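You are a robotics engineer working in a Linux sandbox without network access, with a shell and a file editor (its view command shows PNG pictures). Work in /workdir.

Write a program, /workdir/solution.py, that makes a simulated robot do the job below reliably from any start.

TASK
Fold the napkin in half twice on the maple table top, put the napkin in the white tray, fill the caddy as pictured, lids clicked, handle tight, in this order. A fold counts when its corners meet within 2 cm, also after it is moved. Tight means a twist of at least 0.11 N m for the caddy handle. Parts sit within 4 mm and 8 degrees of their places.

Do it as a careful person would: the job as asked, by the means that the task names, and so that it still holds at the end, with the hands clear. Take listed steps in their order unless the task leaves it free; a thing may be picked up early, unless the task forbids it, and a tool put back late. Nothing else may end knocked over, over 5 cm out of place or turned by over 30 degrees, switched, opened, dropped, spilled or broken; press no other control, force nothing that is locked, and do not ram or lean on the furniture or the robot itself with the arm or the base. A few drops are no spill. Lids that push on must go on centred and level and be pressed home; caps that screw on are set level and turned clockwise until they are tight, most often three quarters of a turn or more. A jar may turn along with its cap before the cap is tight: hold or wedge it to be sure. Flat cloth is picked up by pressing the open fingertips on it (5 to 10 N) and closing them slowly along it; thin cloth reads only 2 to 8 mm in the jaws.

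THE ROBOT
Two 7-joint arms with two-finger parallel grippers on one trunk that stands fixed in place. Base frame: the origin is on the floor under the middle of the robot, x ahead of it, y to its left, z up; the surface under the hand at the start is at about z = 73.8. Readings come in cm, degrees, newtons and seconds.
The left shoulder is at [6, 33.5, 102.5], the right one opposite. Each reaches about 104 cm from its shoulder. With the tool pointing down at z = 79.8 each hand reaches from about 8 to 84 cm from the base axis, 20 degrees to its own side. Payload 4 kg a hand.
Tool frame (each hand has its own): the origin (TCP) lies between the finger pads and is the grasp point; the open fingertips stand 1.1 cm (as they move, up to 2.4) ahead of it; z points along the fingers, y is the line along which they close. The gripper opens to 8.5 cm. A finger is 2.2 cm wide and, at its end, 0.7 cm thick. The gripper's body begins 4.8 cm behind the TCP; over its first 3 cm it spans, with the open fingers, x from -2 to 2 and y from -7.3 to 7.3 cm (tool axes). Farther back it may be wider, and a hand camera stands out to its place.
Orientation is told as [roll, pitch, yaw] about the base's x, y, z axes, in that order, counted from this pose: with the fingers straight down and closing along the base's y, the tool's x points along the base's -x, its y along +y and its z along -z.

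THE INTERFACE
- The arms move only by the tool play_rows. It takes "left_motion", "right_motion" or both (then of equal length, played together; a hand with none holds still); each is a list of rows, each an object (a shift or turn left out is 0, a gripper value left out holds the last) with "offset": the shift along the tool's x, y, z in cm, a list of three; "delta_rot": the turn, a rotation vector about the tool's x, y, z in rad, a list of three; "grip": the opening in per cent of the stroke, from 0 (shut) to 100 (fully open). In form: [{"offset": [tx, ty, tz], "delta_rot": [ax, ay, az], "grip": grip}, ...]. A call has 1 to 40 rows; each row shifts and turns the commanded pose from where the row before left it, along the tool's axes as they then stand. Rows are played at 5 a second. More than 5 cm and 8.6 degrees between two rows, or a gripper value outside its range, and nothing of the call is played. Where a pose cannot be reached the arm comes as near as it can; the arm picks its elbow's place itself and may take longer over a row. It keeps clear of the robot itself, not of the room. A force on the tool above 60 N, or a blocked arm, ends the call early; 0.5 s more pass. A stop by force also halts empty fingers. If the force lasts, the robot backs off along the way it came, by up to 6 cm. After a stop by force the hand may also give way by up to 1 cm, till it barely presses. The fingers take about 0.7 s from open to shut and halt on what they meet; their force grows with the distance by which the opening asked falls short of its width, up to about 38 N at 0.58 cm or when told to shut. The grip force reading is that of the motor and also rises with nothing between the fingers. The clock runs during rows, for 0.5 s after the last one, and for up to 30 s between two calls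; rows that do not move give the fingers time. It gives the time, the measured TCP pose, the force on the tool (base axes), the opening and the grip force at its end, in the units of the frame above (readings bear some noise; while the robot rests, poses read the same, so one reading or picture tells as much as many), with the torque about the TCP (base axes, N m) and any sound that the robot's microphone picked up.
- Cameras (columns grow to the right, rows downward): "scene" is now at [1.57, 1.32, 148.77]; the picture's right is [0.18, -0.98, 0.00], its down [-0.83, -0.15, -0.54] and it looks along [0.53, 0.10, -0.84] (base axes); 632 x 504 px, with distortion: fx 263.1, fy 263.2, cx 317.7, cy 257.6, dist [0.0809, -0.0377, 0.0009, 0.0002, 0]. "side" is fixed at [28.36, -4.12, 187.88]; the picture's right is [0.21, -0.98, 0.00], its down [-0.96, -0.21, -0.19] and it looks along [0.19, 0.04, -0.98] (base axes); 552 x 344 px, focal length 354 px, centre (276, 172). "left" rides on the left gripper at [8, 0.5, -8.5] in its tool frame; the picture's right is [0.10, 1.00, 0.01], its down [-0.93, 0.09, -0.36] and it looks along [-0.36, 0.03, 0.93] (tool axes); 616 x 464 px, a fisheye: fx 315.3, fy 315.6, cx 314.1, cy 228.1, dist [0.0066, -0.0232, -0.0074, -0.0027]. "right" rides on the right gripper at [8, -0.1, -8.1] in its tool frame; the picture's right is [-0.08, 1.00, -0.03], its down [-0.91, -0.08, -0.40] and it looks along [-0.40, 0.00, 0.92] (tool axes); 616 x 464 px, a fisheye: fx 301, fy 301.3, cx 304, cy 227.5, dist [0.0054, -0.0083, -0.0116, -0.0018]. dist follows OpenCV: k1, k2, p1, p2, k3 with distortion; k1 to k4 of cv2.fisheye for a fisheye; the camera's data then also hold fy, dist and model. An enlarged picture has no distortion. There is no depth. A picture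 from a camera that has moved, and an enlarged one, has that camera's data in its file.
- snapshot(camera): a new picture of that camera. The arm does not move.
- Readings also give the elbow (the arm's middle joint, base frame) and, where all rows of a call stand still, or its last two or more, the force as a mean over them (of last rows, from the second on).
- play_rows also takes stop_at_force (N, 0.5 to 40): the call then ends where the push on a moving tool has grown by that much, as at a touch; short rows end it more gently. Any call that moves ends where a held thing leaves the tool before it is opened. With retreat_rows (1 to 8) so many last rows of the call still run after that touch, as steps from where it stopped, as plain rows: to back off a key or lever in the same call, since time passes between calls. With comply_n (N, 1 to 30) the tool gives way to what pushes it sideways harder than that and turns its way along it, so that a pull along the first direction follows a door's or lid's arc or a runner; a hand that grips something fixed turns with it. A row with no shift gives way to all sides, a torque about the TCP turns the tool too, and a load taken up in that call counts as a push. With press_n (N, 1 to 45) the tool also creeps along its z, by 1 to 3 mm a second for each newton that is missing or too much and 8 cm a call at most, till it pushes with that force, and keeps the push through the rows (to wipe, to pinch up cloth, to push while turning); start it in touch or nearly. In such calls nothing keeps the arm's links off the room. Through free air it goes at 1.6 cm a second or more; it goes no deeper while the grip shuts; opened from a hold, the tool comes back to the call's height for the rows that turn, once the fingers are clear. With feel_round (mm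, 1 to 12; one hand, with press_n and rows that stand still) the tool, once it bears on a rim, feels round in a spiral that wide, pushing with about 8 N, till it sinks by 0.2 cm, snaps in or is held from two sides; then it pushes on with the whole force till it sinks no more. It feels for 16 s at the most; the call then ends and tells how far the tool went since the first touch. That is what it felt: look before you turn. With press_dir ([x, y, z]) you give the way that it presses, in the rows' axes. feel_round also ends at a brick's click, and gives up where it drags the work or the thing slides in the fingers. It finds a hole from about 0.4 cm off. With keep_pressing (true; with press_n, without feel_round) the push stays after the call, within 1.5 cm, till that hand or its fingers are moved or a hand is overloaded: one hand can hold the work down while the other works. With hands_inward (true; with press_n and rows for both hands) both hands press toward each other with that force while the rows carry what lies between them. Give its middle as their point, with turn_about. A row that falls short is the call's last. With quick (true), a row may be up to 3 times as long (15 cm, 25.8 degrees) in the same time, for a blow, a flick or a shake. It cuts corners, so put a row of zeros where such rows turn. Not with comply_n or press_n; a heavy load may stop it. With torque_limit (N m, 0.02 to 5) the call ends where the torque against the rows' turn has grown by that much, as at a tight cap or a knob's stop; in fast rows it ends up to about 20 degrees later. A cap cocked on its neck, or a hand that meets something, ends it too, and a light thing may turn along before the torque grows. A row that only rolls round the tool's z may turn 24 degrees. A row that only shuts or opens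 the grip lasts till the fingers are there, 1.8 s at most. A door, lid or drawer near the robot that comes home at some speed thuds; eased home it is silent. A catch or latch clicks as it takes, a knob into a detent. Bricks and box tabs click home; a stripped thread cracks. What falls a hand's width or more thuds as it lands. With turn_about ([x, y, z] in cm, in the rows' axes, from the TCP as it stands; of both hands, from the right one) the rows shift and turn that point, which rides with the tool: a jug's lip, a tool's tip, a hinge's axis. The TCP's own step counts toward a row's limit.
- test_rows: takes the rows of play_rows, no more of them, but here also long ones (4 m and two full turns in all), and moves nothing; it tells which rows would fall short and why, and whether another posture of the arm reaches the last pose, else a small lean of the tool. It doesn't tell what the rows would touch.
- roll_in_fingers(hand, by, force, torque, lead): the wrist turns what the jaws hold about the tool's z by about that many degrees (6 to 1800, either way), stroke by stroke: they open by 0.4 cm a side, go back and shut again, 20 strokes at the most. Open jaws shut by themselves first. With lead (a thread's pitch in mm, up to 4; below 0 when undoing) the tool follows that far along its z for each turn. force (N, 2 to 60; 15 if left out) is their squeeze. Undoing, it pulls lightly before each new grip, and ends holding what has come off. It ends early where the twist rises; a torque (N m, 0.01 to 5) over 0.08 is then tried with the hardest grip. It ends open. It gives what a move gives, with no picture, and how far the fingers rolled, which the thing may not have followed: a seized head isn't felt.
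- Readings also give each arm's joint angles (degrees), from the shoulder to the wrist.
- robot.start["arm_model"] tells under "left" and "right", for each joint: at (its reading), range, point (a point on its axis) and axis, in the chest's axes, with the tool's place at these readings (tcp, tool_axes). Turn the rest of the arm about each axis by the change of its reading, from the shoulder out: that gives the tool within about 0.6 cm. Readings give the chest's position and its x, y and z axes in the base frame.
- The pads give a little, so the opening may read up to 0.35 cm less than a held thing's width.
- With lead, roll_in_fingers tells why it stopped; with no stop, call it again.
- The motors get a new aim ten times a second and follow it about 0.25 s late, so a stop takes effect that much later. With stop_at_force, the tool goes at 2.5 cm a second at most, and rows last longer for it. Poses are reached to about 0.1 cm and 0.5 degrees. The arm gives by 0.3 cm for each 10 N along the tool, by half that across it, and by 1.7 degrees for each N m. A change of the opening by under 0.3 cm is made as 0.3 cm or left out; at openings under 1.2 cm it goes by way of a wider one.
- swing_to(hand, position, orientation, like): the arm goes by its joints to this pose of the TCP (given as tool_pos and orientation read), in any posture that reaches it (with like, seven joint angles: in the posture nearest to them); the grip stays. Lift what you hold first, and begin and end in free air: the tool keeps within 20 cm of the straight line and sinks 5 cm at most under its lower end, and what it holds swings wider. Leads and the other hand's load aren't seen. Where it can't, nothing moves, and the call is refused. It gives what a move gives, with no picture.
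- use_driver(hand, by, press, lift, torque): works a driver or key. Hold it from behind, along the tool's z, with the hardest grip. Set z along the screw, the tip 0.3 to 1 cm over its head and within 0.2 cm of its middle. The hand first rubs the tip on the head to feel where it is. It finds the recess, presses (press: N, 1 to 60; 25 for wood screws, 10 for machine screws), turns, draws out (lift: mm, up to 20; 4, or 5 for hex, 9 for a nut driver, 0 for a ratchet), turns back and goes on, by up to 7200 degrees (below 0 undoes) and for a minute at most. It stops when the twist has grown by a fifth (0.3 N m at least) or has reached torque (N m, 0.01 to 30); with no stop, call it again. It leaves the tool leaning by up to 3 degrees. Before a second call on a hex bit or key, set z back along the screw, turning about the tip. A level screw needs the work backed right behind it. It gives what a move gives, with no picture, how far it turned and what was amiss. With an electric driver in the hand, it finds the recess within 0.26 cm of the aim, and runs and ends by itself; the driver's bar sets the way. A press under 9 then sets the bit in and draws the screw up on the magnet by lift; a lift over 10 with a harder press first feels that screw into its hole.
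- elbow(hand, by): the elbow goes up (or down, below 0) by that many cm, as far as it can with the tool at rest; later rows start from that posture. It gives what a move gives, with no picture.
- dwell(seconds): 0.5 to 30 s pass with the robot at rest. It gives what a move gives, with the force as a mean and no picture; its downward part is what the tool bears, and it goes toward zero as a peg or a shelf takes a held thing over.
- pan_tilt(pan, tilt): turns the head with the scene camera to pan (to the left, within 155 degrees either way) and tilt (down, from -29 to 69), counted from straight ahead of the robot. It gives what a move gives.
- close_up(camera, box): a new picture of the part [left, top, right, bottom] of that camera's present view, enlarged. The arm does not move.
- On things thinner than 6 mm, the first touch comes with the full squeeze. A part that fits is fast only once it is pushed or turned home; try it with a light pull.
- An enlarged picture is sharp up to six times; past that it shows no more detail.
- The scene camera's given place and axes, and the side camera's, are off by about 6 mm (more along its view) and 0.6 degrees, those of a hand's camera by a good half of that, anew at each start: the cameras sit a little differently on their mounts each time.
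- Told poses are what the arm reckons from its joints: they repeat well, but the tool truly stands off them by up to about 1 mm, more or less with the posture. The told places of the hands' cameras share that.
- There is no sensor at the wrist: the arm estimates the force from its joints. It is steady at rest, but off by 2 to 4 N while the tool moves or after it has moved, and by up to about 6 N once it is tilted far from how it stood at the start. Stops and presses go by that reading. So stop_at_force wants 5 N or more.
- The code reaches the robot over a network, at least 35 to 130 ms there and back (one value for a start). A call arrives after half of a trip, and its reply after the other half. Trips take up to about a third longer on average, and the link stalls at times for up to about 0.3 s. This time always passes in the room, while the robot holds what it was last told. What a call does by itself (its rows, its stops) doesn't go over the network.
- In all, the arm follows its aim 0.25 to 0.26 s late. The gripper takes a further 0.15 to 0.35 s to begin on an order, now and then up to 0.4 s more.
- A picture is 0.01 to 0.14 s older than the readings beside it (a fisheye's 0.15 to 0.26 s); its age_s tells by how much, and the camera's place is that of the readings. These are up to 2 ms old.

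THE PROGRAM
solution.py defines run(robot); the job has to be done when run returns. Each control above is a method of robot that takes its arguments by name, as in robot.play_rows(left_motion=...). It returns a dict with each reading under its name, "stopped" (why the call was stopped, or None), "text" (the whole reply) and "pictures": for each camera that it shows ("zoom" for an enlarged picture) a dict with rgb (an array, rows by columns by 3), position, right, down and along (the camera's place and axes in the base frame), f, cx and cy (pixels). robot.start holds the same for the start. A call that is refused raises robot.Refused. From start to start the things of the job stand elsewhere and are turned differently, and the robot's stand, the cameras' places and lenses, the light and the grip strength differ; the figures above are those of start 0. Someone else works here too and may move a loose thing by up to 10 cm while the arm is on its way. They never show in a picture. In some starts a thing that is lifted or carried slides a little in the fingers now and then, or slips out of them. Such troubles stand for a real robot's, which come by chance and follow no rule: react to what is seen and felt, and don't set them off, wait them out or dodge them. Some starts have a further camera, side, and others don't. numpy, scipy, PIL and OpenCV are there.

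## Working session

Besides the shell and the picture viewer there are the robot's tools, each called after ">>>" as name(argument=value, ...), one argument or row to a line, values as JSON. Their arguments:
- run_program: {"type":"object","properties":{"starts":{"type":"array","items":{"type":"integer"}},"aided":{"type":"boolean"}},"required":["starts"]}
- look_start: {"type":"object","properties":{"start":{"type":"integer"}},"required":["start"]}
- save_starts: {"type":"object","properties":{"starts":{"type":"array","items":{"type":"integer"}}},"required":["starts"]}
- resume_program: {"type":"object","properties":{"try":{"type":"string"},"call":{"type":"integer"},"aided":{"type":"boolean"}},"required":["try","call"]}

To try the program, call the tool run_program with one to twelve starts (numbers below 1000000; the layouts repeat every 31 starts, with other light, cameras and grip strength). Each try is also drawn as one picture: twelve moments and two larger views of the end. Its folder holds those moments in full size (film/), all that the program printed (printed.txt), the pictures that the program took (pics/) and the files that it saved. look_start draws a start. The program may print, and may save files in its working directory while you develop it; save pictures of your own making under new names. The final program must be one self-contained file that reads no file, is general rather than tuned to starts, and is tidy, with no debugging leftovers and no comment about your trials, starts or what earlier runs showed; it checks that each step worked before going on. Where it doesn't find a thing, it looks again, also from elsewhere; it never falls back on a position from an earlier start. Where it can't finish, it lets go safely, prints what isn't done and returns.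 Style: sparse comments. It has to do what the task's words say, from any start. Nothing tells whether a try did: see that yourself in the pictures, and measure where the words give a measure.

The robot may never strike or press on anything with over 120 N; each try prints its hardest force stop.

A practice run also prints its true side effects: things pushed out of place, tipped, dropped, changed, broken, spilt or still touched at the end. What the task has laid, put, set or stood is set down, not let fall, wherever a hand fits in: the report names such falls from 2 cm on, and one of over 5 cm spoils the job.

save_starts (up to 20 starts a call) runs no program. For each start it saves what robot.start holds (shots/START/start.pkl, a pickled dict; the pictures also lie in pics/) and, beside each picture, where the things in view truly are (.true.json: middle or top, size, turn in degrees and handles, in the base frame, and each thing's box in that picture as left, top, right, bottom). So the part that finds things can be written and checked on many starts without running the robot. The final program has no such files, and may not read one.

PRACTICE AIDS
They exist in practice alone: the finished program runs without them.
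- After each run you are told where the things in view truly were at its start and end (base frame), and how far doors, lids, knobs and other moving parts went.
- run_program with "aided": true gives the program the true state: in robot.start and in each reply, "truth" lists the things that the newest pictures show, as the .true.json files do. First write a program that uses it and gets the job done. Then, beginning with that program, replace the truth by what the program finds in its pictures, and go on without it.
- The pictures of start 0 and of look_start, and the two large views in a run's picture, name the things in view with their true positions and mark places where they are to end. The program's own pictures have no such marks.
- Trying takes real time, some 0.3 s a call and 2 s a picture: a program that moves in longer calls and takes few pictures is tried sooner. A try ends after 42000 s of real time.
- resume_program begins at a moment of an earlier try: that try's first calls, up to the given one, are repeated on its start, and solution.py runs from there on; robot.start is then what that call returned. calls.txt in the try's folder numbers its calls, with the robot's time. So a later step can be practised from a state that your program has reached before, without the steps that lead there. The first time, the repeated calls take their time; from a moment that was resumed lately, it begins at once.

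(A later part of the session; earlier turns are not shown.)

```bash
cd /workdir && sed -n 700,1041p src/i_napkin.py; cat src/j_main.py
```

```text
        """Where a hand pinches next: best at a corner next to the one that is held, else at the cloth's trailing end.

        The cloth only hangs flat if each hand has the hem that is to be its side hem.
        """
        site, holds = self.site, self.tips() + self.hem_holds() + self.ply_holds()
        holder = arm.other if arm.other in self.draper.held else None
        for corner, edge in itertools.product(site.cloth.corners, (0, 1)):
            hold = self.corner_hold(corner, edge)
            gain = 20 if hold.side == arm.side else -40
            if holder and hold.side == arm.side:
                gain += np.interp(norm(holder.tip - at(corner.xy, site.table.z)), [16, 24, 30], [0, 40, 70])
            holds.append(hold._replace(worth=hold.worth + gain))
        spots = np.array([hold.pinch.xy for hold in holds])
        flaws = sum(60 * (np.linalg.norm(spots - miss, axis=1) < 2.5) for miss in self.misses) + 400 * ~self.is_free(spots)
        if holder:
            apart = np.linalg.norm(spots - holder.tip[:2], axis=1)
            too_near = (apart < 15) | ((holder.tip[:2] - spots) @ site.table.inward < 0)
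            flaws = flaws + 2.5 * site.table.local(spots)[:, 0] + np.abs(apart - 27) + 500 * too_near
        return sorted((hold._replace(worth=hold.worth - flaw) for hold, flaw in zip(holds, flaws)), key=lambda hold: -hold.worth)

    def plan(self, left, right):
        return self.draper.plan(dict(zip(self.site.bot.arms, (left, right))), self.site.table.spot(8, self.lane()))

    def take_corner(self):
        """Pinch the napkin with a free hand; false if it offers no hold."""
        site, draper, goal = self.site, self.draper, self.site.table.spot(8, self.lane())
        holder, self.misses = next(iter(draper.held), None), []
        for harder in (0, 3, 3, 4):
            options = []
            for arm, hold in [(arm, hold) for arm in site.bot.arms if arm is not holder for hold in self.holds(arm)]:
                if all(-hold.worth < option[0] for option in options):
                    spin = wrap(site.table.yaw + 180 - hold.inward) + 90 * arm.side
                    plan = draper.plan({arm: hold.pinch._replace(force=hold.pinch.force + harder)}, goal, spin)
                    options.append((plan.cost - hold.worth, arm, plan, hold))
            cost, arm, plan, hold = min(options, key=lambda option: option[0], default=[np.inf] * 4)
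            if cost > 250:
                break
            log('take', round(cost), plan.pinches[arm][2:], 'proper' * (hold.side == arm.side))  # DEV
            if holder and not self.misses:
                draper.carry(dict(xy=draper.station.xy + 2.5 * unit(plan.pinches[arm].xy - draper.station.xy)))
            try:
                draper.pinch(plan, hold.inward + 90 * arm.side)
                self.merits[arm] = 50 * (hold.side == arm.side)
                return True
            except Missed:
                self.misses.append(plan.pinches[arm].xy)
                self.glance() if holder else self.look()
        return False

    def fetch_corner(self):
        """Slide a near corner to the table's edge and turn it outward, if its hand does not reach it upright."""
        table = self.site.table
        for arm, corner, edge in zip(self.site.bot.arms, self.site.cloth.near_corners(), (1, 0)):
            side_hem, depth = corner.yaw + 90 * edge, table.local(corner.xy)[0]
            spin, offset = wrap(table.yaw + 10 * arm.side - side_hem), spun((3.5, -4.5 * arm.side), side_hem)
            if norm(corner.xy + 6 * way(side_hem) - arm.shoulder[:2]) > STRETCH and 1.3 < depth < 14 and abs(spin) < 40:
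                goal = corner.xy - (depth - 0.3) * table.inward + spun(offset, spin)
                self.draper.slide(corner.xy + offset, side_hem + 90, [(goal, spin)])
                self.look()

    def take_hem(self):
        """Pinch two neighbouring corners at once, where they lie free. A slanting pinch lets a hand lean out farther."""
        self.fetch_corner()
        corners, options = self.site.cloth.near_corners(), []
        for slants in itertools.product((0, 15, 30), repeat=2) if corners else ():
            pinches = [self.corner_hold(*place).pinch._replace(force=15 + 2 * self.hems_taken)
                       for place in zip(corners, (1, 0), slants)]
            if self.is_free(np.array([pinch.xy for pinch in pinches])).all():
                options += [(sum(slants), plan) for plan in (self.plan(*pinches), self.plan(*pinches[::-1]))]
        self.slant, plan = min(options, key=lambda option: 2 * option[0] + option[1].cost, default=(0, None))
        if plan and plan.cost < 140:
            with contextlib.suppress(Missed):
                self.draper.pinch(plan)
        return bool(self.draper.held)

    def draw_in(self, side, depth, height):
        """Pull the napkin along the lane until all of it, or a corner for the free hand, is on the table."""
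        table, held = self.site.table, self.draper.held
        for _ in range(7):
            self.glance()
            tail = table.local(self.site.cloth.spots)[:, 0].min()
            if tail > 0.8 or len(held) == 1 and self.holds(next(iter(held)).other)[0].worth > 80:
                break
            depth += (2 if len(held) == 2 else 3.5) - tail
            depth, height = min(depth, 31), height + max(0, depth - 31) / 0.7
            self.draper.carry(dict(xy=table.spot(depth, side), height=height), speed=1.5)

    def trail(self, first, last):
        """Let the napkin hang from one hand and draw it over the table's edge along the lane."""
        table, lane = self.site.table, self.lane()
        channel = table.spot(0, lane + first)[0] - STAND_FRONT
        self.draper.hang(lane + first, 44, -np.clip(channel - 2, 4, 8))
        self.draper.carry(dict(height=34), dict(xy=table.spot(4, lane + first), height=24),
                          dict(xy=table.spot(14, lane + (first + last) / 2), height=14),
                          dict(xy=table.spot(30, lane + last), height=9, pitch=-10))
        self.draw_in(lane + last, 30, 9)

    def drape(self, widest, depth):
        """Let the napkin hang taut between both hands and lay it out along the lane, unless it is bunched up."""
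        draper, lane = self.draper, self.lane()
        draper.hang(lane - 14 + np.clip(draper.station.span, 20, 28) / 2, 33, 8)
        draper.stretch(widest)
        if draper.station.span < 21:
            draper.let_go([min(draper.held, key=self.merits.get)])
            return
        if draper.station.span < WHOLE_HEM:
            draper.carry(dict(xy=self.site.table.spot(3, lane), height=41, span=draper.station.span - 0.3))
            draper.shake()
        excess = max(0, draper.station.span - NAPKIN)
        depth, height = depth - 0.3 * excess, 4.5 + 0.8 * excess
        draper.carry(dict(xy=self.site.table.spot(-5, lane)))
        draper.drag_in(lane, depth, height)
        self.draw_in(lane, depth, height)

    def shift_aside(self):
        """Lay the napkin out lengthwise, off the parts that it hides or crowds."""
        site, table, lane = self.site, self.site.table, self.lane()
        avoid = np.vstack([self.hidden] + [site.parts[name].xy for name in self.strays(self.claims)] * 100)

        def covers(sides):
            start, end = table.spot(4, lane + sides[0]), table.spot(33, lane + sides[1])
            return np.sum(np.abs((avoid - start) @ perp(unit(end - start))) < 9)

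        if self.take_corner():
            self.trail(*min(itertools.product((0, -9, 9), (11, 0, -10)), key=covers))
            self.draper.lay_down()

    def open_hem(self):
        """The near corners of the draped napkin; none if an edge is turned over, which shortens the hem."""
        cloth = self.site.cloth
        pair = cloth.near_corners() if len(self.draper.held) == 2 and cloth.area > 0.6 * NAPKIN ** 2 else ()
        return pair if pair and norm(pair[0].xy - pair[1].xy) > WHOLE_HEM else ()

    def free_one_hand(self):
        """Keep the better hold, or the one that leaves the other hand a good one."""
        draper = self.draper
        weaker = min(draper.held, key=lambda arm: self.holds(arm.other)[0].worth + self.merits[arm])
        if draper.station.span > NAPKIN:
            draper.carry(dict(span=NAPKIN + 2, height=draper.station.height - 0.4 * (draper.station.span - NAPKIN)))
        draper.let_go([weaker])

    def hand_over(self):
        """Pass the napkin from hand to hand while it lies doubled; once it lies singly, that would only twist it."""
        draper = self.draper
        for _ in range(6):
            if len(draper.held) == 2:
                self.free_one_hand()
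            if not self.take_corner():
                break
            self.folds = 0
            if len(draper.held) == 2:
                with contextlib.suppress(Slipped):
                    self.drape(41, 25)
            if len(draper.held) == 1:
                self.trail(*next(iter(draper.held)).side * np.array([-4, 7]))
            if not draper.held or self.site.cloth.area > 0.56 * NAPKIN ** 2 and 0 < draper.station.span < 34:
                break
            self.merits = {arm: merit - 20 for arm, merit in self.merits.items()}

    def free_length(self):
        """How much cloth lies between the hands and the near hem; None unless both hold it squarely by their corners.

        A side hem that runs over the caddy cannot be judged.
        """
        site, station = self.site, self.draper.station
        lengths = np.array([(station.xy - corner.xy) @ site.table.inward for corner, arm in zip(self.open_hem(), site.bot.arms)
                            if site.room_at(np.linspace(corner.xy, arm.tip[:2], 20), ['napkin', 'tray']).min() > 0] or [FREE_LENGTH])
        log('lengths', lengths, 'span %.1f' % station.span, 'side', np.array([(c.xy - station.xy) @ site.table.leftward for c in self.open_hem()]))  # DEV
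        is_square = station.span > WHOLE_HEM - 0.05 * self.slant and np.abs(lengths - FREE_LENGTH).max() < 0.8
        return lengths.mean() if is_square else None

    def place_for(self, kind, draper, surcharge=lambda place: 0):
        """Where along the table's edge a hand best takes overhanging corners; only the left one can tow to the tray."""
        table, lane, bot = self.site.table, self.lane(), self.site.bot
        choices = itertools.product(bot.arms, range(6, 29, 2)) if kind is Turner else itertools.product([bot.left], range(-16, 29, 2))
        places = [kind(draper, arm, table.spot(-kind.OVERHANG, lane + arm.side * side), table.yaw + arm.side * kind.SKEW)
                  for arm, side in choices]
        costs = [place.cost() + surcharge(place) + 0.3 * abs(table.local(place.corner)[1] - lane) for place in places]
        log('place', kind.__name__, places[np.argmin(costs)].arm.name, round(table.local(places[np.argmin(costs)].corner)[1]), round(min(costs)))  # DEV
        return places[np.argmin(costs)]

    def packet(self):
        """The folded napkin, if its corners meet. Plies that do not meet make it too large or break its checks.

        The limits begin with a margin of safety, which shrinks each time that the napkin is folded anew.
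        """
        site, packet, leeway = self.site, self.site.cloth.packet(self.site.table.yaw), min(self.foldings - 1, 4)
        excess = np.array([packet.length - NAPKIN / max(1, self.folds), packet.depth - NAPKIN / 2])
        if self.folds == 2 and site.in_tray(site.cloth.spots.mean(0), -4.):
            fits = np.abs(excess).max() < 3 and packet.area > 0.2 * NAPKIN ** 2
        else:
            droop = 1.5 * (site.table.local(packet.hem)[:, 0].max() < -1)
            fits = (np.all(excess > (-1.2, -1.2 - droop)) and excess.max() < 0.4 + 0.6 * self.folds + 0.1 * leeway
                    and excess.sum() < 1.2 + 0.8 * self.folds and packet.area > 0.92 * packet.length * packet.depth)
        is_neat = packet.flatness > 0.76 - 0.05 * (self.folds + leeway) and self.corner_spread < 2 + 0.1 * leeway
        return packet if self.folds and fits and is_neat else None

    def fold_once(self, length):
        """Draw half of the napkin in and carry its hem back, so that both hems hang over the table's edge alike."""
        draper, table = self.draper, self.site.table
        self.place = self.place_for(Turner, draper)
        side = table.local(self.place.corner + NAPKIN / 2 * self.place.frame[0])[1]
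        draper.hang(side, 33)
        draper.drag_in(side, length - 4.35)
        self.glance()
        corners(self.site, 'half')  # DEV
        depths, sides = table.local(self.site.cloth.spots).T
        sides = np.clip(sides[np.abs(depths - 3) < 2] - side, -17, 17)
        side += np.clip((sides.min(initial=0) + sides.max(initial=0)) / 2, -1, 1)
        draper.carry(*(dict(xy=table.spot(inward, side), height=height, pitch=-10) for inward, height in BACK_ARCH), speed=1.5)
        corners(self.site, 'down')  # DEV
        draper.drop_hem()
        self.folds, self.foldings, self.corner_spread = 1, self.foldings + 1, 0.
        corners(self.site, 'opened')  # DEV
        self.slide_strip(np.array([table.spot(-5.2, side + end * NAPKIN / 2) for end in (1, -1)]))

    def slide_strip(self, hem):
        """Bring the once folded napkin to where one end overhangs, pressing nearer to the end that has farther to go."""
        table, side = self.site.table, self.place.arm.side
        corner, far = hem[::side]
        yaw = heading(hem[0] - hem[1]) - 90
        spin = wrap(table.yaw + side * Turner.SKEW - yaw)
        amiss = np.array([0, NAPKIN * way(Turner.SKEW)[1]]) - Turner.OVERHANG - table.local(hem[::side])[:, 0]
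        offset = (far - corner) * (1 + abs(amiss[1]) / np.abs(amiss).sum()) / 3 + 9 * way(yaw)
        along = (self.place.corner - corner) @ table.leftward
        goal = corner + spun((amiss[0] + 0.15 * np.sign(amiss[0]), along * (abs(along) > 1.5)), table.yaw) + spun(offset, spin)
        self.draper.slide(corner + offset, yaw + 90, [(goal, spin)])

    def fold_again(self, strip):
        """A deep strip has one short ply, which must overhang too; a shallow one has a hem that hangs out of sight."""
        self.place = self.place or self.place_for(Turner, self.draper)
        table, arm = self.site.table, self.place.arm
        hem = strip.hem + np.interp(strip.depth - NAPKIN / 2, [-3, 0, 0.5, 1.1], [-3, 0, 0, 0.5]) * way(strip.yaw)
        askew = wrap(strip.yaw - table.yaw) - arm.side * Turner.SKEW
        inward, along = table.local(hem[::arm.side][0]) - table.local(self.place.corner)
        if -0.45 < inward < 0.35 and abs(along) < 2.5 and abs(askew) < 3:
            self.place, (corner, target) = None, strip.hem[::arm.side]
            turner = Turner(self.draper, arm, corner, strip.yaw)
            covered = turner.turn_over(target)
            self.look()
            if self.site.cloth.area < 0.43 * NAPKIN ** 2:
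                self.folds, self.corners_toward = 2, strip.yaw - 135 * arm.side
                self.corner_spread = pdist([*covered, *turner.outer_corners(covered.mean(0))]).max()
            log('seen spread %.1f' % self.corner_spread)  # DEV
        else:
            self.slide_strip(hem)

    def into_tray(self, square):
        """Slide the napkin's corners over the table's edge, turned so that they lie on the left, and tow it from there."""
        site, table = self.site, self.site.table
        middle = square.hem.mean(0) + 8.2 * way(square.yaw)
        toward = self.corners_toward + wrap(square.yaw + 45 - self.corners_toward, 90)
        spin = wrap(table.yaw + Tower.SKEW + 135 - toward)
        place = self.place_for(Tower, self.draper)
        here = Tower(self.draper, place.arm, square.hem[0], square.yaw)
        if site.in_tray(middle, -4.):
            self.draper.slide(middle, square.yaw, [(site.tray.xy, wrap(site.tray.yaw - square.yaw, 90))])
        elif site.in_tray(middle, 4.):
            self.folds = 0
        elif abs(spin) < 10 and abs((here.corner - place.corner) @ table.inward) < 0.5 and here.cost() < place.cost() + 25:
            here.tow()
        else:
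            halfway = [(table.spot(10, self.lane()), spin / 2)] * int(abs(spin) > 45)
            goal = place.corner + (square.length / 2, 8.2) @ place.frame
            self.draper.slide(middle, square.yaw, [*halfway, (goal, spin)])
            self.corners_toward = toward + spin

    def look(self):
        site = self.site
        if self.folds:
            site.park()
            site.look_at_tray()
            with contextlib.suppress(Trouble):
                site.look_at_cloth(site.table.spot(12, self.lane()), 32)
                site.look_at_cloth(site.cloth.spots.mean(0), 17)
        else:
            site.survey()
        if site.cloth.area < SMALLEST_HEAP:
            site.explore()
        self.hidden = self.hidden[site.cloth.read(site.cloth.mask, self.hidden) > 0.5]
        snapshot(self.site); p = self.site.cloth.packet(self.site.table.yaw)  # DEV
        log('packet', self.site.table.local(p.hem).round(1).tolist(), np.round(p[2:], 2)) if self.folds else 0  # DEV
        corner_zoom(site) if self.folds == 2 else 0  # DEV

    def glance(self):
        self.site.look_at_cloth(self.site.table.spot(17, self.lane()))
        snapshot(self.site)  # DEV

    def start_over(self):
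        if not self.clear_lane():
            self.shift_aside()
        elif not self.folds and self.hems_taken < 3 and self.take_hem():
            self.hems_taken += 1
            self.drape(NAPKIN, 29.8)
            if not self.open_hem():
                self.hems_taken += 1
            elif length := self.free_length():
                self.fold_once(length)
        else:
            self.hems_taken = 0
            self.hand_over()
        self.put_down()

    def is_hanging(self):
        station = self.draper.station
        return bool(self.draper.held) and (station.height > 20 or self.site.table.local(station.xy)[0] < 15)

    def put_down(self):
        """Lay down what is still held; where it hangs, draw it onto the table first."""
        draper = self.draper
        for attempt in range(3):
            with contextlib.suppress(Trouble):
                if self.is_hanging() and (attempt or draper.stuck or len(draper.held) == 2):
                    draper.unwind(self.lane())
                if self.is_hanging():
                    self.trail(0, 0)
        draper.stuck = None
        if draper.held:
            draper.lay_down()

    def is_done(self):
        return bool(self.folds == 2 and self.packet()) and self.site.in_tray(self.site.cloth.spots, 0.).mean() > 0.97

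    def fold_away(self):
        """Take the napkin on step by step, each time from how it is seen to lie."""
        stages = []
        for _ in range(60):
            stages.append(self.folds)
            packet = self.packet() if stages[-10:] != [self.folds] * 10 else None
            try:
                if packet:
                    (self.fold_again if self.folds == 1 else self.into_tray)(packet)
                else:
                    self.start_over()
            except Trouble as trouble:
                print(f'{trouble}; looking again')
                self.put_down()
            self.look()
            if self.is_done():
                return
            if SPY.over(): break  # DEV
        raise Trouble('the napkin does not lie folded in the tray')


def give_up(site):
    """Bring down whatever the hands still hold, and let go of it."""
    for arm in site.bot.arms:
        with contextlib.suppress(Trouble):
            if arm.gap > 0.08 and arm.reading('gripper_force') > 10:
                arm.move(at(arm.pos, min(arm.pos[2], site.level(2.5))), speed=0.5, stop_at_force=6)
                arm.grip(arm.gap + 1.5)
                arm.move(arm.within_reach(arm.pos + 8 * UP, arm.axes), speed=2)


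def run(robot):
    site = Site(Bot(robot))
    to_do = ['fold the napkin twice and put it in the tray', 'fill the caddy']
    try:
        site.explore()
        site.feel_table()
        site.calibrate()
        assembly = Assembly(Picker(site))
        Folder(assembly.picker).fold_away()
        del to_do[0]
        assembly.build()
        print('The napkin lies folded in the tray and the caddy is filled.')
    except Exception as trouble:
        print(f'Stopped: {trouble}. Not done: {"; ".join(to_do)}.')
        give_up(site)
    with contextlib.suppress(Trouble):
        site.park()
```

```bash
cd /workdir && grep -v '^  #' runs/156_start247/log.txt | cut -c1-200 | sed -n 36,260p | grep -v "^  \(half\|down\|opened\|beneath\)" | cut -c1-170 | head -190
```

```text
slide left 12
NAP 10 call 167 0.47 -1.3,30.5,-4.8 0.2,60.9,-0.0 0.5,61.4,0.4 -1.8,31.2,-4.3 near [1.  0.7 0.7 1. ] spread 31.4
packet [[0.1, 61.5], [-4.4, 30.2]] [ 31.67  16.14 506.68   0.86]
slide left 2
NAP 11 call 175 0.5 -2.3,30.5,-3.3 2.2,60.8,-0.0 2.5,61.3,0.4 -2.6,31.2,-2.5 near [1.1 0.7 0.7 1.1] spread 31.4
packet [[2.2, 61.6], [-4.3, 30.5]] [ 31.75  16.43 522.36   0.86]
slide left 3
NAP 12 call 183 0.51 -2.4,30.5,-1.7 2.2,60.8,-0.0 2.5,61.3,0.4 -2.2,31.1,-1.0 near [0.9 0.7 0.7 0.9] spread 31.3
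packet [[2.1, 61.6], [-3.6, 30.3]] [ 31.79  16.54 524.63   0.85]
slide left 3
NAP 13 call 191 0.51 -2.3,30.2,-0.8 2.2,60.8,-0.0 2.5,61.3,0.4 -1.8,30.9,-0.4 near [0.9 0.7 0.7 0.9] spread 31.5
packet [[2.1, 61.5], [-2.9, 30.1]] [ 31.87  16.53 525.62   0.85]
  taken -1.6,32.4,0.3: -2.1,30.1,1.6 2.3,61.0,-0.0 2.7,61.6,0.3 -1.8,30.6,1.4 g 5.99 0.19 call 199
pull
NAP 14 call 206 0.47 -1.2,29.8,2.3 2.7,60.2,-0.0 3.2,60.7,0.3 -0.8,30.3,2.1 near [0.7 0.8 0.8 0.7] spread 31.3
arc 30 [[-44.0, 1.0], [-14.0, 34.0]]
slipped ['left']
  over -1.0,30.8,6.3 2.7,60.2,-0.0 3.2,60.7,0.3 -0.7,31.3,6.0 g 3.0 0.19 call 212
NAP 15 call 219 0.49 -2.2,29.2,-2.6 2.7,60.2,-0.0 3.2,60.7,0.3 -2.1,29.8,-1.6 near [1.2 0.8 0.8 1.2] spread 32.1
packet [[2.7, 60.9], [-3.8, 29.3]] [ 32.29  16.41 515.88   0.88]
seen spread 0.0
NAP 16 call 222 0.49 -2.2,29.2,-2.6 2.7,60.2,-0.0 3.2,60.7,0.3 -2.1,29.8,-1.6 near [1.2 0.8 0.8 1.2] spread 32.1
packet [[2.7, 60.9], [-3.8, 29.3]] [ 32.29  16.41 515.72   0.88]
place Turner right 31 37
slide left 2
NAP 17 call 230 0.5 -2.3,29.5,-1.4 2.6,60.4,-0.0 3.1,60.9,0.3 -2.0,30.0,-0.5 near [1.1 0.8 0.8 1.1] spread 32.0
packet [[2.6, 61.1], [-3.3, 29.4]] [ 32.25  16.38 518.6    0.9 ]
  taken -1.6,31.6,0.3: -2.5,29.4,1.6 2.6,60.4,-0.0 3.1,60.9,0.4 -1.9,29.7,1.4 g 5.99 0.19 call 238
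pull
NAP 18 call 245 0.48 -1.5,29.1,2.4 2.5,60.3,-0.0 2.9,60.8,0.3 -0.9,29.5,2.2 near [0.7 0.8 0.8 0.7] spread 32.1
arc 31 [[-44.0, 3.0], [-11.0, 30.0]]
carried [('left', 4.7, 4), ('right', 6.7, 7)]
  over 1.9,54.0,9.0 2.5,60.3,-0.0 2.9,60.7,0.3 2.1,53.8,8.5 g 0.43 0.19 call 247
NAP 19 call 254 0.26 1.9,54.0,0.7 2.5,60.3,-0.0 2.9,60.9,0.3 2.9,54.6,2.8 near [2.4 0.8 0.8 2.4] spread 7.0
packet [[2.3, 60.8], [-0.3, 44.5]] [ 16.6   16.47 271.37   0.64]
seen spread 0.7
NAP 20 call 257 0.26 1.9,54.0,0.7 2.5,60.3,-0.0 2.9,60.9,0.3 2.9,54.6,2.8 near [2.4 0.8 0.8 2.4] spread 7.0
packet [[2.3, 60.8], [-0.3, 44.5]] [ 16.56  16.47 271.6    0.65]
take -126 (4.5, 7, False) 
pinched 24 [('left', [7.4, 53.8], 0.16)]
NAP 21 call 265 0.61
NAP 22 call 267 0.51
take -149 (4.7, 14, True) proper
pinched 4 [('right', [4.3, 43.9], 0.41)]
stretched 26.4 -> 40.7 pull 4.1 1
NAP 23 call 281 0.38
take -113 (4.7, 14, True) proper
pinched 0 [('left', [10.3, 49.5], 0.19)]
stretched 22.7 -> 30.4 pull 1.9 1
NAP 24 call 301 0.83
NAP 25 call 303 0.82
NAP 26 call 317 0.89
parts 8 0
slide left 3
NAP 27 call 331 0.87
pinched 21 [('left', [5.9, 59.3], 0.43), ('right', [3.9, 28.9], 0.41)]
stretched 30.4 -> 31.5 pull 2.1 4
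NAP 28 call 348 0.78
lengths [25.48] span 31.5 side [ 17.15 -15.02]
NAP 29 call 362 0.82
parts 8 0
slide left 3
NAP 30 call 376 0.85
pinched 17 [('left', [7.3, 60.4], 0.65), ('right', [3.8, 29.6], 0.68)]
slipped ['left']
PRINT 387 the napkin slipped out of the fingers; looking again
NAP 31 call 391 0.46
NAP 32 call 393 0.39
NAP 33 call 407 0.45
parts 8 0
take -14 (5.6, 14, False) 
pinched 7 [('left', [6.2, 54.3], 0.24)]
NAP 34 call 415 0.4
NAP 35 call 417 0.37
take -141 (4.7, 14, True) proper
pinched 4 [('right', [3.8, 40.8], 0.51)]
stretched 26.1 -> 40.8 pull 2.5 1
NAP 36 call 432 0.29
take -109 (4.7, 14, True) proper
pinched 1 [('left', [12.5, 50.2], 0.19)]
stretched 22.6 -> 30.6 pull 3.3 1
NAP 37 call 452 0.82
NAP 38 call 454 0.82
NAP 39 call 468 0.88
parts 8 0
pinched 24 [('left', [6.5, 59.4], 0.24), ('right', [5.3, 29.5], 0.19)]
stretched 29.9 -> 30.8 pull 2.0 4
NAP 40 call 486 0.78
lengths [24.44] span 30.8 side [ 18.03 -13.97]
NAP 41 call 500 0.74
parts 8 0
slide left 3
NAP 42 call 514 0.75
pinched 20 [('left', [8.2, 61.5], 0.59), ('right', [3.8, 30.9], 0.51)]
stretched 31.1 -> 31.9 pull -0.0 3
NAP 43 call 529 0.84
lengths [26.93] span 31.9 side [ 15.84 -16.12]
place Turner right 31 34
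NAP 44 call 534 0.74
slide left 14
NAP 45 call 550 0.47 0.5,62.1,0.1 -2.4,32.3,-4.7 -0.6,32.1,-4.8 0.3,62.2,-0.0 near [0.2 1.8 1.8 0.2] spread 30.5
packet [[0.2, 62.5], [-5.1, 31.5]] [ 31.49  16.18 506.81   0.84]
slide left 2
NAP 46 call 558 0.5 2.2,62.0,0.1 -2.9,32.2,-2.0 -2.2,32.1,-2.7 2.0,62.1,-0.0 near [0.2 1.  1.  0.2] spread 30.4
packet [[1.9, 62.6], [-4.1, 31.7]] [ 31.47  16.33 520.04   0.81]
slide left 2
NAP 47 call 566 0.5 2.3,62.0,0.1 -2.5,32.0,-0.7 -2.1,31.9,-1.4 2.1,62.0,-0.0 near [0.2 0.8 0.8 0.2] spread 30.5
packet [[2.0, 62.5], [-3.1, 31.4]] [ 31.5   16.39 519.39   0.81]
  taken -1.6,33.7,0.3: 2.3,62.0,0.1 -2.4,31.7,1.5 -2.5,31.8,1.4 2.1,62.0,-0.0 g 5.97 0.19 call 575
pull
NAP 48 call 582 0.47 2.7,61.7,0.1 -1.5,31.4,2.4 -1.5,31.4,2.2 2.5,61.8,-0.0 near [0.2 0.2 0.2 0.2] spread 30.7
arc 31 [[-43.0, 2.0], [-14.0, 35.0]]
carried [('left', 6.0, 4), ('right', 7.2, 13)]
  over 2.8,61.6,0.1 1.3,54.9,9.1 1.3,54.9,9.2 2.6,61.7,-0.0 g 0.32 0.19 call 584
NAP 49 call 591 0.27 2.6,61.8,0.3 1.9,61.3,0.8 1.2,59.3,1.2 2.4,61.8,-0.0 near [0.4 1.  2.2 0.4] spread 3.1
packet [[1.8, 62.0], [0.2, 45.3]] [ 16.71  16.76 275.38   0.76]
seen spread 0.1
NAP 50 call 594 0.27 2.6,61.8,0.3 1.9,61.3,0.8 1.2,59.3,1.2 2.4,61.8,-0.0 near [0.4 1.  2.2 0.4] spread 3.1
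packet [[1.8, 62.0], [0.2, 45.3]] [ 16.71  16.76 275.44   0.76]
place Tower left 53 375
slide left 8
NAP 51 call 602 0.28 -2.6,53.2,-0.3 -3.1,52.5,0.2 -2.8,50.3,0.9 -2.6,53.1,-0.9 near [0.6 1.  2.3 0.6] spread 3.3
packet [[-3.6, 52.8], [3.3, 37.2]] [ 17.06  16.88 278.41   0.87]
place Tower left 53 375
PRINT 608 the hand met something on its way beneath the corners; looking again
NAP 52 call 612 0.28 -2.6,53.2,-0.3 -3.1,52.5,0.2 -2.8,50.3,0.9 -2.6,53.1,-0.9 near [0.6 1.  2.3 0.6] spread 3.3
packet [[-3.6, 52.8], [3.3, 37.2]] [ 17.06  16.86 278.39   0.87]
place Tower left 53 446
PRINT 618 the hand met something on its way beneath the corners; looking again
NAP 53 call 622 0.28 -2.6,53.2,-0.3 -3.1,52.5,0.2 -2.8,50.3,0.9 -2.6,53.1,-0.9 near [0.6 1.  2.3 0.6] spread 3.3
packet [[-3.6, 52.8], [3.3, 37.2]] [ 17.06  16.88 278.32   0.87]
place Tower left 53 517
PRINT 631 the hand met something on its way beneath the corners; looking again
NAP 54 call 635 0.28 -2.6,53.2,-0.3 -3.1,52.5,0.2 -2.8,50.3,0.9 -2.6,53.1,-0.9 near [0.6 1.  2.3 0.6] spread 3.3
packet [[-3.6, 52.8], [3.3, 37.2]] [ 17.06  16.86 278.26   0.87]
place Tower left 49 532
slide left 1
NAP 55 call 643 0.28 -2.5,49.2,-0.3 -3.1,48.5,0.3 -2.7,46.3,0.9 -2.6,49.1,-0.9 near [0.6 1.1 2.2 0.6] spread 3.3
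packet [[-3.6, 48.8], [3.7, 33.3]] [ 17.18  16.87 279.9    0.85]
place Tower left 49 532
  taken -1.8,46.4,0.1: -2.4,49.3,0.8 -2.7,48.8,0.6 -2.5,46.6,0.1 -2.5,49.3,0.7 g 0.27 4.43 call 652
track 103 0 [[-2.0, 47.0], [15.0, 61.0], [29.0, 82.0]] [-101.  -95.]
carried [('left', 4.0, 16)]
carried [('left', 8.3, 25)]
PRINT 665 the arms cannot carry the napkin that way; looking again
NAP 56 call 669 0.25 -2.1,52.1,-3.0 -3.0,51.5,-3.2 -3.5,49.5,-3.4 -1.7,52.1,-3.5 near [0.7 1.  2.1 0.7] spread 3.1
packet [[-5.2, 51.8], [-3.8, 35.7]] [ 16.18  16.89 274.16   0.86]
place Tower left 49 532
slide left 3
NAP 57 call 677 0.27 -2.8,49.5,-1.2 -3.4,48.7,-0.8 -3.3,46.6,-0.1 -2.8,49.5,-1.6 near [0.4 1.1 2.2 0.4] spread 3.3
packet [[-4.5, 49.0], [2.6, 33.6]] [ 16.99  16.66 278.98   0.85]
place Tower left 49 532
slide left 1
NAP 58 call 685 0.27 -2.5,49.1,-0.3 -2.9,48.3,-0.1 -2.8,46.3,0.4 -2.5,49.1,-0.8 near [0.5 0.9 2.1 0.5] spread 3.1
packet [[-3.7, 48.7], [3.2, 33.1]] [ 16.99  16.66 278.24   0.87]
place Tower left 49 532
  taken -1.8,46.4,0.0: -2.1,49.3,0.8 -2.6,48.7,0.6 -2.5,46.6,0.1 -2.3,49.3,0.7 g 0.32 4.43 call 693
track 102 0 [[-2.0, 47.0], [15.0, 61.0], [30.0, 82.0]] [-101.  -94.]
carried [('left', 4.3, 13)]
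carried [('left', 7.9, 24)]
PRINT 706 the arms cannot carry the napkin that way; looking again
NAP 59 call 710 0.25 -1.7,52.5,-2.9 -2.7,51.9,-3.0 -3.3,50.1,-3.2 -1.3,52.5,-3.3 near [0.6 1.1 2.  0.6] spread 3.2
packet [[-4.8, 52.4], [-5.0, 36.5]] [ 15.93  16.73 270.63   0.87]
parts 8 0
take -82 (4.7, 14, True) proper
pinched 9 [('left', [8.3, 36.6], 0.57)]
NAP 60 call 719 0.2
take -56 (4.7, 14, True) proper
pinched 19 [('right', [13.7, 49.5], 0.19)]
carried [('left', 0.1, 0), ('right', 2.1, 1)]
stretched 12.5 -> 21.2 pull 2.3 1
NAP 61 call 734 0.43
take -137 (4.7, 14, True) proper
pinched 9 [('left', [4.5, 55.3], 0.19)]
stretched 26.0 -> 30.1 pull 2.2 1
NAP 62 call 753 0.81
NAP 63 call 755 0.81
NAP 64 call 769 0.88
parts 8 0
slide left 3
NAP 65 call 783 0.87
pinched 23 [('left', [6.5, 60.4], 0.68), ('right', [4.0, 29.8], 0.51)]
carried [('left', 0.7, 0), ('right', 1.5, 0)]
stretched 30.6 -> 31.6 pull 0.7 4
NAP 66 call 798 0.78
lengths [26.29] span 31.6 side [ 15.86 -16.19]
place Turner right 31 34
NAP 67 call 803 0.72
slide left 14
NAP 68 call 819 0.48 -0.2,63.0,-0.0 -1.4,32.9,-4.5 -1.4,32.9,-3.9 1.0,62.9,0.7 near [1.5 0.6 0.6 1.5] spread 30.5
```

```bash
cd /workdir && grep -n "#24[4-7] \|#58[2-4] " runs/156_start247/log.txt | cut -c1-520; grep -n "^ *\(246\|583\)\b" runs/156_start247/calls.txt | cut -c1-600; for d in runs/15[1-6]_start*; do grep -v '^  #' $d/log.txt | grep -A1 "^arc" | grep carried | sed "s|^|$d |"; done
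```

```text
309:  #244 play_rows {'press_n': 10} r18.9 t489.2 L [53.47, 26.68, 75.7] [0.0, -10.0, -147.3] F[0.3, -2.5, 11.9] g0.43 j[3, 49, 0, 91, -8, 49, -31] 
310:  #245 close_up {'camera': 'scene', 'box': [211, 215, 320, 302]} r1.1 t  
314:  #246 play_rows  r39.5 t495.9 L [39.38, 47.09, 80.13] [46.0, -0.2, -147.0] F[0.1, -0.8, 1.6] g0.43 j[-72, 49, -21, 117, -40, 44, 58] R [29.69, 36.78, 81.95] [12.7, 23.5, -144.5] F[1.2, -0.7, -2.1] g0.19 j[91, 69, 33, 40, -6, 67, -45] 
316:  #247 snapshot {'camera': 'scene'} r1.0 t  
732:  #582 close_up {'camera': 'scene', 'box': [206, 217, 315, 304]} r0.7 t  
736:  #583 play_rows  r28.4 t1185.2 L [38.87, 47.08, 81.11] [43.0, -2.1, -146.7] F[-0.1, 0.8, 0.2] g0.32 j[-77, 48, -31, 117, -28, 40, 42] R [28.7, 37.1, 82.24] [12.3, 22.1, -143.6] F[-1.1, 0.0, -2.1] g0.19 j[94, 71, 45, 38, -19, 70, -39] 
738:  #584 snapshot {'camera': 'scene'} r0.9 t  
246:246 495.9 s play_rows
583:583 1185.2 s play_rows
runs/151_start185 carried [('left', 3.5, 7), ('right', 4.3, 8)]
runs/156_start239 carried [('left', 5.0, 7), ('right', 6.6, 8)]
runs/156_start239 carried [('left', 6.5, 9), ('right', 7.1, 9)]
runs/156_start239 carried [('left', 4.9, 9), ('right', 6.7, 9)]
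runs/156_start247 carried [('left', 4.7, 4), ('right', 6.7, 7)]
runs/156_start247 carried [('left', 6.0, 4), ('right', 7.2, 13)]
runs/156_start247 carried [('left', 6.1, 4), ('right', 7.2, 6)]
```

```bash
cd /workdir && cat src/b_robot.py; sed -n '/def stances/,/def stance(/p' src/e_site.py
```

```text
STROKE = 8.5
UPPER_ARM, FOREARM, WRIST = 42.1, 31.5, 30.95
CROUCH, STRETCH = 26., 72.


class Arm:
    """Readings and kinematics of one arm."""

    def __init__(self, bot, name, model):
        self.bot, self.name = bot, name
        self.side = 1 if name == 'left' else -1
        self.model, self.chest = model, np.array(bot.state['chest position'])
        self.shoulder = self.chest + at(model['point'][0], model['point'][1][2])

    def reading(self, key):
        return np.array(self.bot.state[f'{self.name}_{key}'], float)

    pos = property(lambda self: self.reading('tool_pos'))
    joints = property(lambda self: self.reading('joint angles'))
    force = property(lambda self: self.reading('force'))
    gap = property(lambda self: float(self.reading('finger_gap')))
    tip = property(lambda self: self.pos + self.axes[:, 2] * tip_reach(self.gap))
    other = property(lambda self: self.bot.right if self.side > 0 else self.bot.left)

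    @property
    def axes(self):
        return Rotation.from_euler('xyz', self.reading('orientation'), degrees=True).as_matrix() @ TOOL_DOWN

    def pose_at(self, joints):
        model = self.model
        pos, R = np.array(model['tcp']), np.transpose(model['tool_axes'])
        for point, axis, change in list(zip(model['point'], model['axis'], joints - model['at']))[::-1]:
            pos, R = point + turn(axis, change) @ (pos - point), turn(axis, change) @ R
        return self.chest + pos, R

    def stretch(self, pos, R):
        return norm(pos - WRIST * R[:, 2] - self.shoulder)

    def bearing(self, pos, R=TOOL_DOWN):
        return heading(at(pos, 0) - WRIST * R[:, 2] - self.shoulder)

    def roll_of(self, pos, R):
        """The wrist's roll at a pose, roughly; its stops lie near +-175 degrees."""
        return wrap(yaw_and_lean(R)[0] - self.bearing(pos, R) - self.side * 174)

    def strain(self, pos, axes, yaws):
        """How awkward each of many poses is for the arm."""
        wrists = pos - WRIST * axes[..., 2] - self.shoulder
        stretch = np.linalg.norm(wrists, axis=-1)
        bearing = np.arctan2(wrists[..., 1], wrists[..., 0])
        roll = np.abs(wrap(yaws - np.degrees(bearing) - self.side * 174))
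        crook = np.arccos(np.clip((stretch ** 2 + FOREARM ** 2 - UPPER_ARM ** 2) / (2 * stretch * FOREARM), -1, 1))
        slope = np.arcsin(wrists[..., 2] / stretch) - crook
        forearm = np.stack([np.cos(slope) * np.cos(bearing), np.cos(slope) * np.sin(bearing), np.sin(slope)], -1)
        bend = np.degrees(np.arccos(np.clip((forearm * axes[..., 2]).sum(-1), -1, 1)))
        elbow_ahead = np.linalg.norm(wrists[..., :2], axis=-1) - FOREARM * np.cos(slope)
        return (5 * np.maximum(0, stretch - 70) + 60 * np.maximum(0, stretch - STRETCH)
                + 6 * np.maximum(0, 32 - stretch) + 60 * np.maximum(0, CROUCH - stretch) + 7 * np.maximum(0, 3 - elbow_ahead)
                + 2 * np.maximum(0, roll - 130) + 0.03 * roll + 6 * np.maximum(0, bend - 108))

    def within_reach(self, pos, R):
        """The nearest pose on the same level that the arm reaches."""
        wrist = pos - WRIST * R[:, 2] - self.shoulder
        limits = np.sqrt(np.maximum(0, np.square([CROUCH, STRETCH]) - wrist[2] ** 2))
        return pos + at(unit(wrist[:2]) * np.clip(norm(wrist[:2]), *limits) - wrist[:2], 0)

    def detour(self, pos, R, start, speed):
        """A path that bends round the shoulder where the wrist would come too near to it."""
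        poses = [start]
        for point, axes in self.path(pos, R, start, speed):
            poses += self.path(self.within_reach(point, axes), axes, poses[-1], 4.9)
        return poses[1:]

    def path(self, pos, R=None, start=None, speed=4.5, rows=None):
        """Poses on a straight line, the wrist rolling the way round that its stops allow."""
        p0, R0 = start or (self.pos, self.axes)
        pos, R = np.asarray(pos, float), R0 if R is None else R
        (yaw0, lean0), (yaw1, lean1) = yaw_and_lean(R0), yaw_and_lean(R)
        roll0 = self.roll_of(p0, R0)
        if angle_between(R0, self.axes) < 20:
            roll0 += 360 * int((-self.side * self.joints[6] - roll0) / 270)
        swung = wrap(self.bearing(pos, R) - self.bearing(p0, R0))
        sweep = wrap(yaw1 - yaw0)
        roll1 = roll0 + sweep - swung
        if abs(roll1) > 180 and abs(sweep) > 2:
            sweep -= 360 * np.sign(roll1)
        swing = norm(lean1 - lean0)
        least = int(np.ceil(max(1, norm(pos - p0) / speed, np.hypot(abs(sweep) + 0.4 * swing, swing) / 8)))
        n = max(least, rows or 0)
        return [(p0 + (pos - p0) * s, tool(yaw0 + sweep * s, lean0 + (lean1 - lean0) * s))
                for s in np.arange(1, n + 1) / n]

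    def rows(self, poses, gaps=None):
        p0, R0 = self.pos, self.axes
        rows = []
        for i, (p, R) in enumerate(poses):
            rows.append({'offset': (R0.T @ (p - p0)).tolist(), 'delta_rot': rotvec(R0.T @ R).tolist()})
            if gaps is not None:
                rows[-1]['grip'] = float(np.clip(100 * np.broadcast_to(gaps, len(poses))[i] / STROKE, 0, 100))
            p0, R0 = p, R
        return rows

    def play(self, rows, **options):
        return self.bot.play({self: rows}, **options)

    def move(self, pos, R=None, gap=None, speed=4.5, settle=0, **options):
        poses = self.path(pos, R, speed=speed)
        return self.play(self.rows(poses + poses[-1:] * settle, gap), **options)

    def shift(self, by, **options):
        return self.move(self.pos + by, **options)

    def grip(self, gap):
        return self.play([{'grip': float(np.clip(100 * gap / STROKE, 0, 100))}])

    def raise_elbow(self):
        if abs(self.joints[2]) > 12:
            with contextlib.suppress(Trouble):
                self.bot.call('elbow', hand=self.name, by=25)

    def swing_to(self, pos, R, posture):
        angles = Rotation.from_matrix(R @ TOOL_DOWN).as_euler('xyz', degrees=True)
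        self.bot.call('swing_to', hand=self.name, position=pos.tolist(), orientation=angles.tolist(), like=posture.tolist())

    def swing(self, pos, R):
        """Go to a pose by the joints, into the posture with the elbow up; from a much twisted posture in stages."""
        posture = np.array([-self.side * self.bearing(pos, R), 20, 0, 75, 0, 85, -self.side * self.roll_of(pos, R)])
        try:
            self.swing_to(pos, R, posture)
        except Trouble:
            for joints in np.linspace(self.joints, posture, 5)[1:-1]:
                self.swing_to(*self.pose_at(joints), joints)
            self.swing_to(pos, R, posture)


class Bot:
    """The robot's controls with its latest readings."""

    def __init__(self, robot):
        self.robot = robot
        self.state = dict(robot.start)
        self.left, self.right = self.arms = [Arm(self, n, robot.start['arm_model'][n]) for n in ('left', 'right')]
        self.views = {name: View(p) for name, p in robot.start['pictures'].items()}
        self.mounts = {a.name: (a.axes.T @ (self.views[a.name].eye - a.pos), self.views[a.name].axes @ a.axes)
                       for a in self.arms}
        self.errors = {camera: np.zeros(6) for camera in self.views}
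        self.whites = {camera: 0j for camera in self.views}
        self.wood = 0j
        self.clicks = 0

    def call(self, control, **arguments):
        try:
            reply = getattr(self.robot, control)(**arguments)
        except self.robot.Refused as refusal:
            raise Trouble(f'the robot refused a move: {refusal}') from refusal
        self.state.update(reply)
        self.clicks += bool(re.search(r'heard.*(snap|click)', reply.get('text') or ''))
        return reply

    def play(self, motions, **options):
        """Play rows of one or both arms; gives why they were stopped, or None."""
        count = max(len(rows) for rows in motions.values())
        for first in range(0, count, 40):
            parts = {f'{arm.name}_motion': (rows + [{}] * (count - len(rows)))[first:first + 40]
                     for arm, rows in motions.items()}
            stopped = self.call('play_rows', **parts, **options)['stopped']
            if stopped:
                return stopped
        return None

    def move_both(self, goals, speed=4.5, gap=None, **options):
        n = max(len(arm.path(*goal, speed=speed)) for arm, goal in goals.items())
        return self.play({arm: arm.rows(arm.path(*goal, rows=n), gap) for arm, goal in goals.items()}, **options)

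    def wait(self, seconds):
        self.call('dwell', seconds=seconds)

    def look(self, camera):
        self.views[camera] = View(self.call('snapshot', camera=camera)['pictures'][camera])
        return self.corrected(camera, self.views[camera])

    def corrected(self, camera, view):
        view = view.remounted(self.errors[camera], self.lens(camera).axes)
        view.white, view.wood = self.whites[camera], self.wood
        return view

    def lens(self, camera):
        """The camera's present geometry as told, without taking a picture."""
        view = copy.copy(self.views[camera])
        if camera in self.mounts:
            arm = getattr(self, camera)
            view.eye, view.axes = arm.pos + arm.axes @ self.mounts[camera][0], self.mounts[camera][1] @ arm.axes.T
        return view

    def enlarge(self, camera, middle, share):
        size = self.views[camera].size
        half = size * share / 2
        middle = np.clip(middle, half, size - half)
        box = [int(round(v)) for v in (*(middle - half), *(middle + half))]
        return self.corrected(camera, View(self.call('close_up', camera=camera, box=box)['pictures']['zoom']))

    def zoom(self, camera, point, radius):
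        lens = self.lens(camera)
        offset = np.asarray(point) - lens.eye
        depth = norm(offset) if camera in self.mounts else (offset @ lens.axes[2]) ** 2 / norm(offset)
        share = np.clip(2 * lens.focal[0] * np.arctan(radius / depth) / lens.size[1], 1 / 6, 0.9)
        return self.enlarge(camera, lens.project(point), share)

    def panorama(self):
        whole = self.look('scene')
        share = max(0.27, whole.focal[1] / whole.size[1] / 2)
        middles = np.array(list(itertools.product((-1.5, -0.5, 0.5, 1.5), (0.5, -0.5)))) * 0.88 * share * whole.size
        return stitch(whole, [self.enlarge('scene', whole.centre + middle, share) for middle in middles])
    def stances(self, arm, point, depth, yaws, leans, gap, skip=(), best_lean=0.):
        """Poses that have the point this deep along the fingers, each with a cost for strain and lack of room."""
        axes = tool(yaws, leans)
        pos = point - axes[..., 2] * depth
        room = self.clearance(pos, axes, gap, skip)
        cost = (arm.strain(pos, axes, yaws) + 0.6 * np.linalg.norm(leans - best_lean, axis=1)
                + 80 * np.maximum(0, 0.5 - room) + 5 * np.maximum(0, 2 - room))
        return [Stance(*stance) for stance in zip(cost, pos, axes)]

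    def stance(self, *arguments, **options):
```

```bash
cd /workdir && cat dev/vw.py dev/h1.py; grep -B3 "^arc" runs/156_start247/log.txt | head -5 | cut -c1-300; grep -A1 "^arc" runs/156_start239/log.txt runs/151_start185/log.txt | cut -c1-420
```

```text
# offline: load(run,tag) -> site with .cloth, truth
import pickle,glob,types
src=''.join(open(f).read() for f in sorted(glob.glob('/workdir/src/*.py')))
exec(compile(src,'src','exec'))
np.set_printoptions(precision=2,suppress=True,linewidth=200)
def log(*a): pass
def snapshot(*a): pass
class Fake:
    Refused=KeyError
    def __init__(s,k): s.start=pickle.load(open(f'/workdir/dev/starts/{k}.pkl','rb'))
def load(run,tag):
    k=int(run.split('start')[1]); bot=Bot(Fake(k)); site=Site(bot); b=bot
    d=pickle.load(open(f'/workdir/runs/{run}/state_{tag}.pkl','rb'))
    b.errors,b.whites,b.wood=d['errors'],d['whites'],d['wood']; site.table=Table.__new__(Table); site.table.__dict__.update(d['table'])
    site.caddy,site.tray=Sighting(*d['caddy']),Sighting(*d['tray']); site.parts={n:Sighting(*p) for n,p in d['parts'].items()}
    site.fitted,site.ahead,site.arm,site.heap=d['fitted'],d['ahead'],getattr(b,d['arm']),d['heap']
    v,truth=pickle.load(open(f'/workdir/runs/{run}/view_{tag}.pkl','rb')); v['rgb']=cv2.imdecode(v['rgb'],1)
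    view=View.__new__(View); view.__dict__.update(v)
    site.cloth=Cloth(site,view,site.table.spot(17,48),36)
    return site,truth
exec(open('dev/vw.py').read())
import sys
site,truth=load('156_start247',int(sys.argv[1])); tb=site.table; L=site.bot.left
print('shoulder',tb.local(L.shoulder),L.shoulder[2]-tb.z,'tray',tb.local(site.tray.xy),site.tray.yaw-tb.yaw,'caddy',tb.local(site.caddy.xy),'yaw',tb.yaw)
D=Draper(site); site.parts={}
for t in range(20,62,3):
    T=Tower(D,L,tb.spot(-Tower.OVERHANG,t),tb.yaw+Tower.SKEW); c,pos,R=T.stance(); y,l=yaw_and_lean(R)
    print(t,'stance %.0f track %.0f all %.0f'%(c,T.track.cost,T.cost()),'lean %.0f splay %.0f'%(norm(l),heading(l)-tb.yaw+90),'stretch %.1f %.1f %.1f'%(L.stretch(pos,R),L.stretch(pos+4*UP,R),L.stretch(T.run_up(pos,R),R)),'room %.1f'%site.room_at(T.footprint(),['napkin']).min(),T.run_up(pos,R),pos-WRIST*R[:,2])
  #206 close_up {'camera': 'scene', 'box': [209, 216, 318, 303]} r1.0 t  
pull
NAP 14 call 206 0.47 -1.2,29.8,2.3 2.7,60.2,-0.0 3.2,60.7,0.3 -0.8,30.3,2.1 near [0.7 0.8 0.8 0.7] spread 31.3
arc 30 [[-44.0, 1.0], [-14.0, 34.0]]
--
runs/156_start239/log.txt:arc 24 [[-51.0, -1.0], [-13.0, 36.0]]
runs/156_start239/log.txt-  #210 play_rows  r36.2 t463.4 L [41.09, 50.8, 80.3] [43.9, 1.3, -141.4] F[-2.9, -1.2, -0.4] g0.2 j[-80, 51, -32, 115, -31, 37, 45] R [31.62, 39.32, 81.93] [14.1, 27.5, -138.3] F[0.9, 0.6, -1.3] g0.2 j[92, 72, 40, 38, -10, 62, -40] 
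--
runs/156_start239/log.txt:arc 24 [[-51.0, -1.0], [-13.0, 36.0]]
runs/156_start239/log.txt-  #501 play_rows  r36.5 t1104.9 L [40.83, 49.94, 81.41] [41.9, 1.1, -141.3] F[-0.4, -2.9, 0.7] g0.35 j[-80, 48, -34, 116, -28, 35, 41] R [30.96, 39.15, 82.23] [13.3, 26.5, -138.8] F[3.4, 2.3, -1.4] g0.2 j[90, 70, 33, 38, -4, 63, -42] 
--
runs/156_start239/log.txt:arc 23 [[-50.0, 0.0], [-14.0, 36.0]]
runs/156_start239/log.txt-  #909 play_rows  r37.5 t1983.2 L [41.03, 50.06, 80.23] [41.4, -0.1, -143.0] F[0.9, -2.8, -0.8] g0.29 j[-54, 44, 3, 115, -55, 53, 66] R [31.71, 39.07, 81.92] [13.0, 27.5, -139.7] F[0.3, 1.5, -0.7] g0.2 j[94, 72, 47, 40, -18, 62, -37] 
--
runs/151_start185/log.txt:arc 20 [[-49.0, -0.0], [-18.0, 32.0]]
runs/151_start185/log.txt-  #196 play_rows  r33.4 t417.1 L [40.13, 45.54, 82.93] [41.7, -1.9, -146.4] F[-1.2, -2.5, 1.5] g0.4 j[-77, 46, -36, 118, -25, 38, 35] R [30.05, 35.02, 83.91] [19.8, 23.0, -141.7] F[-0.6, 0.0, -0.5] g0.2 j[93, 71, 43, 36, -10, 75, -42] 
```

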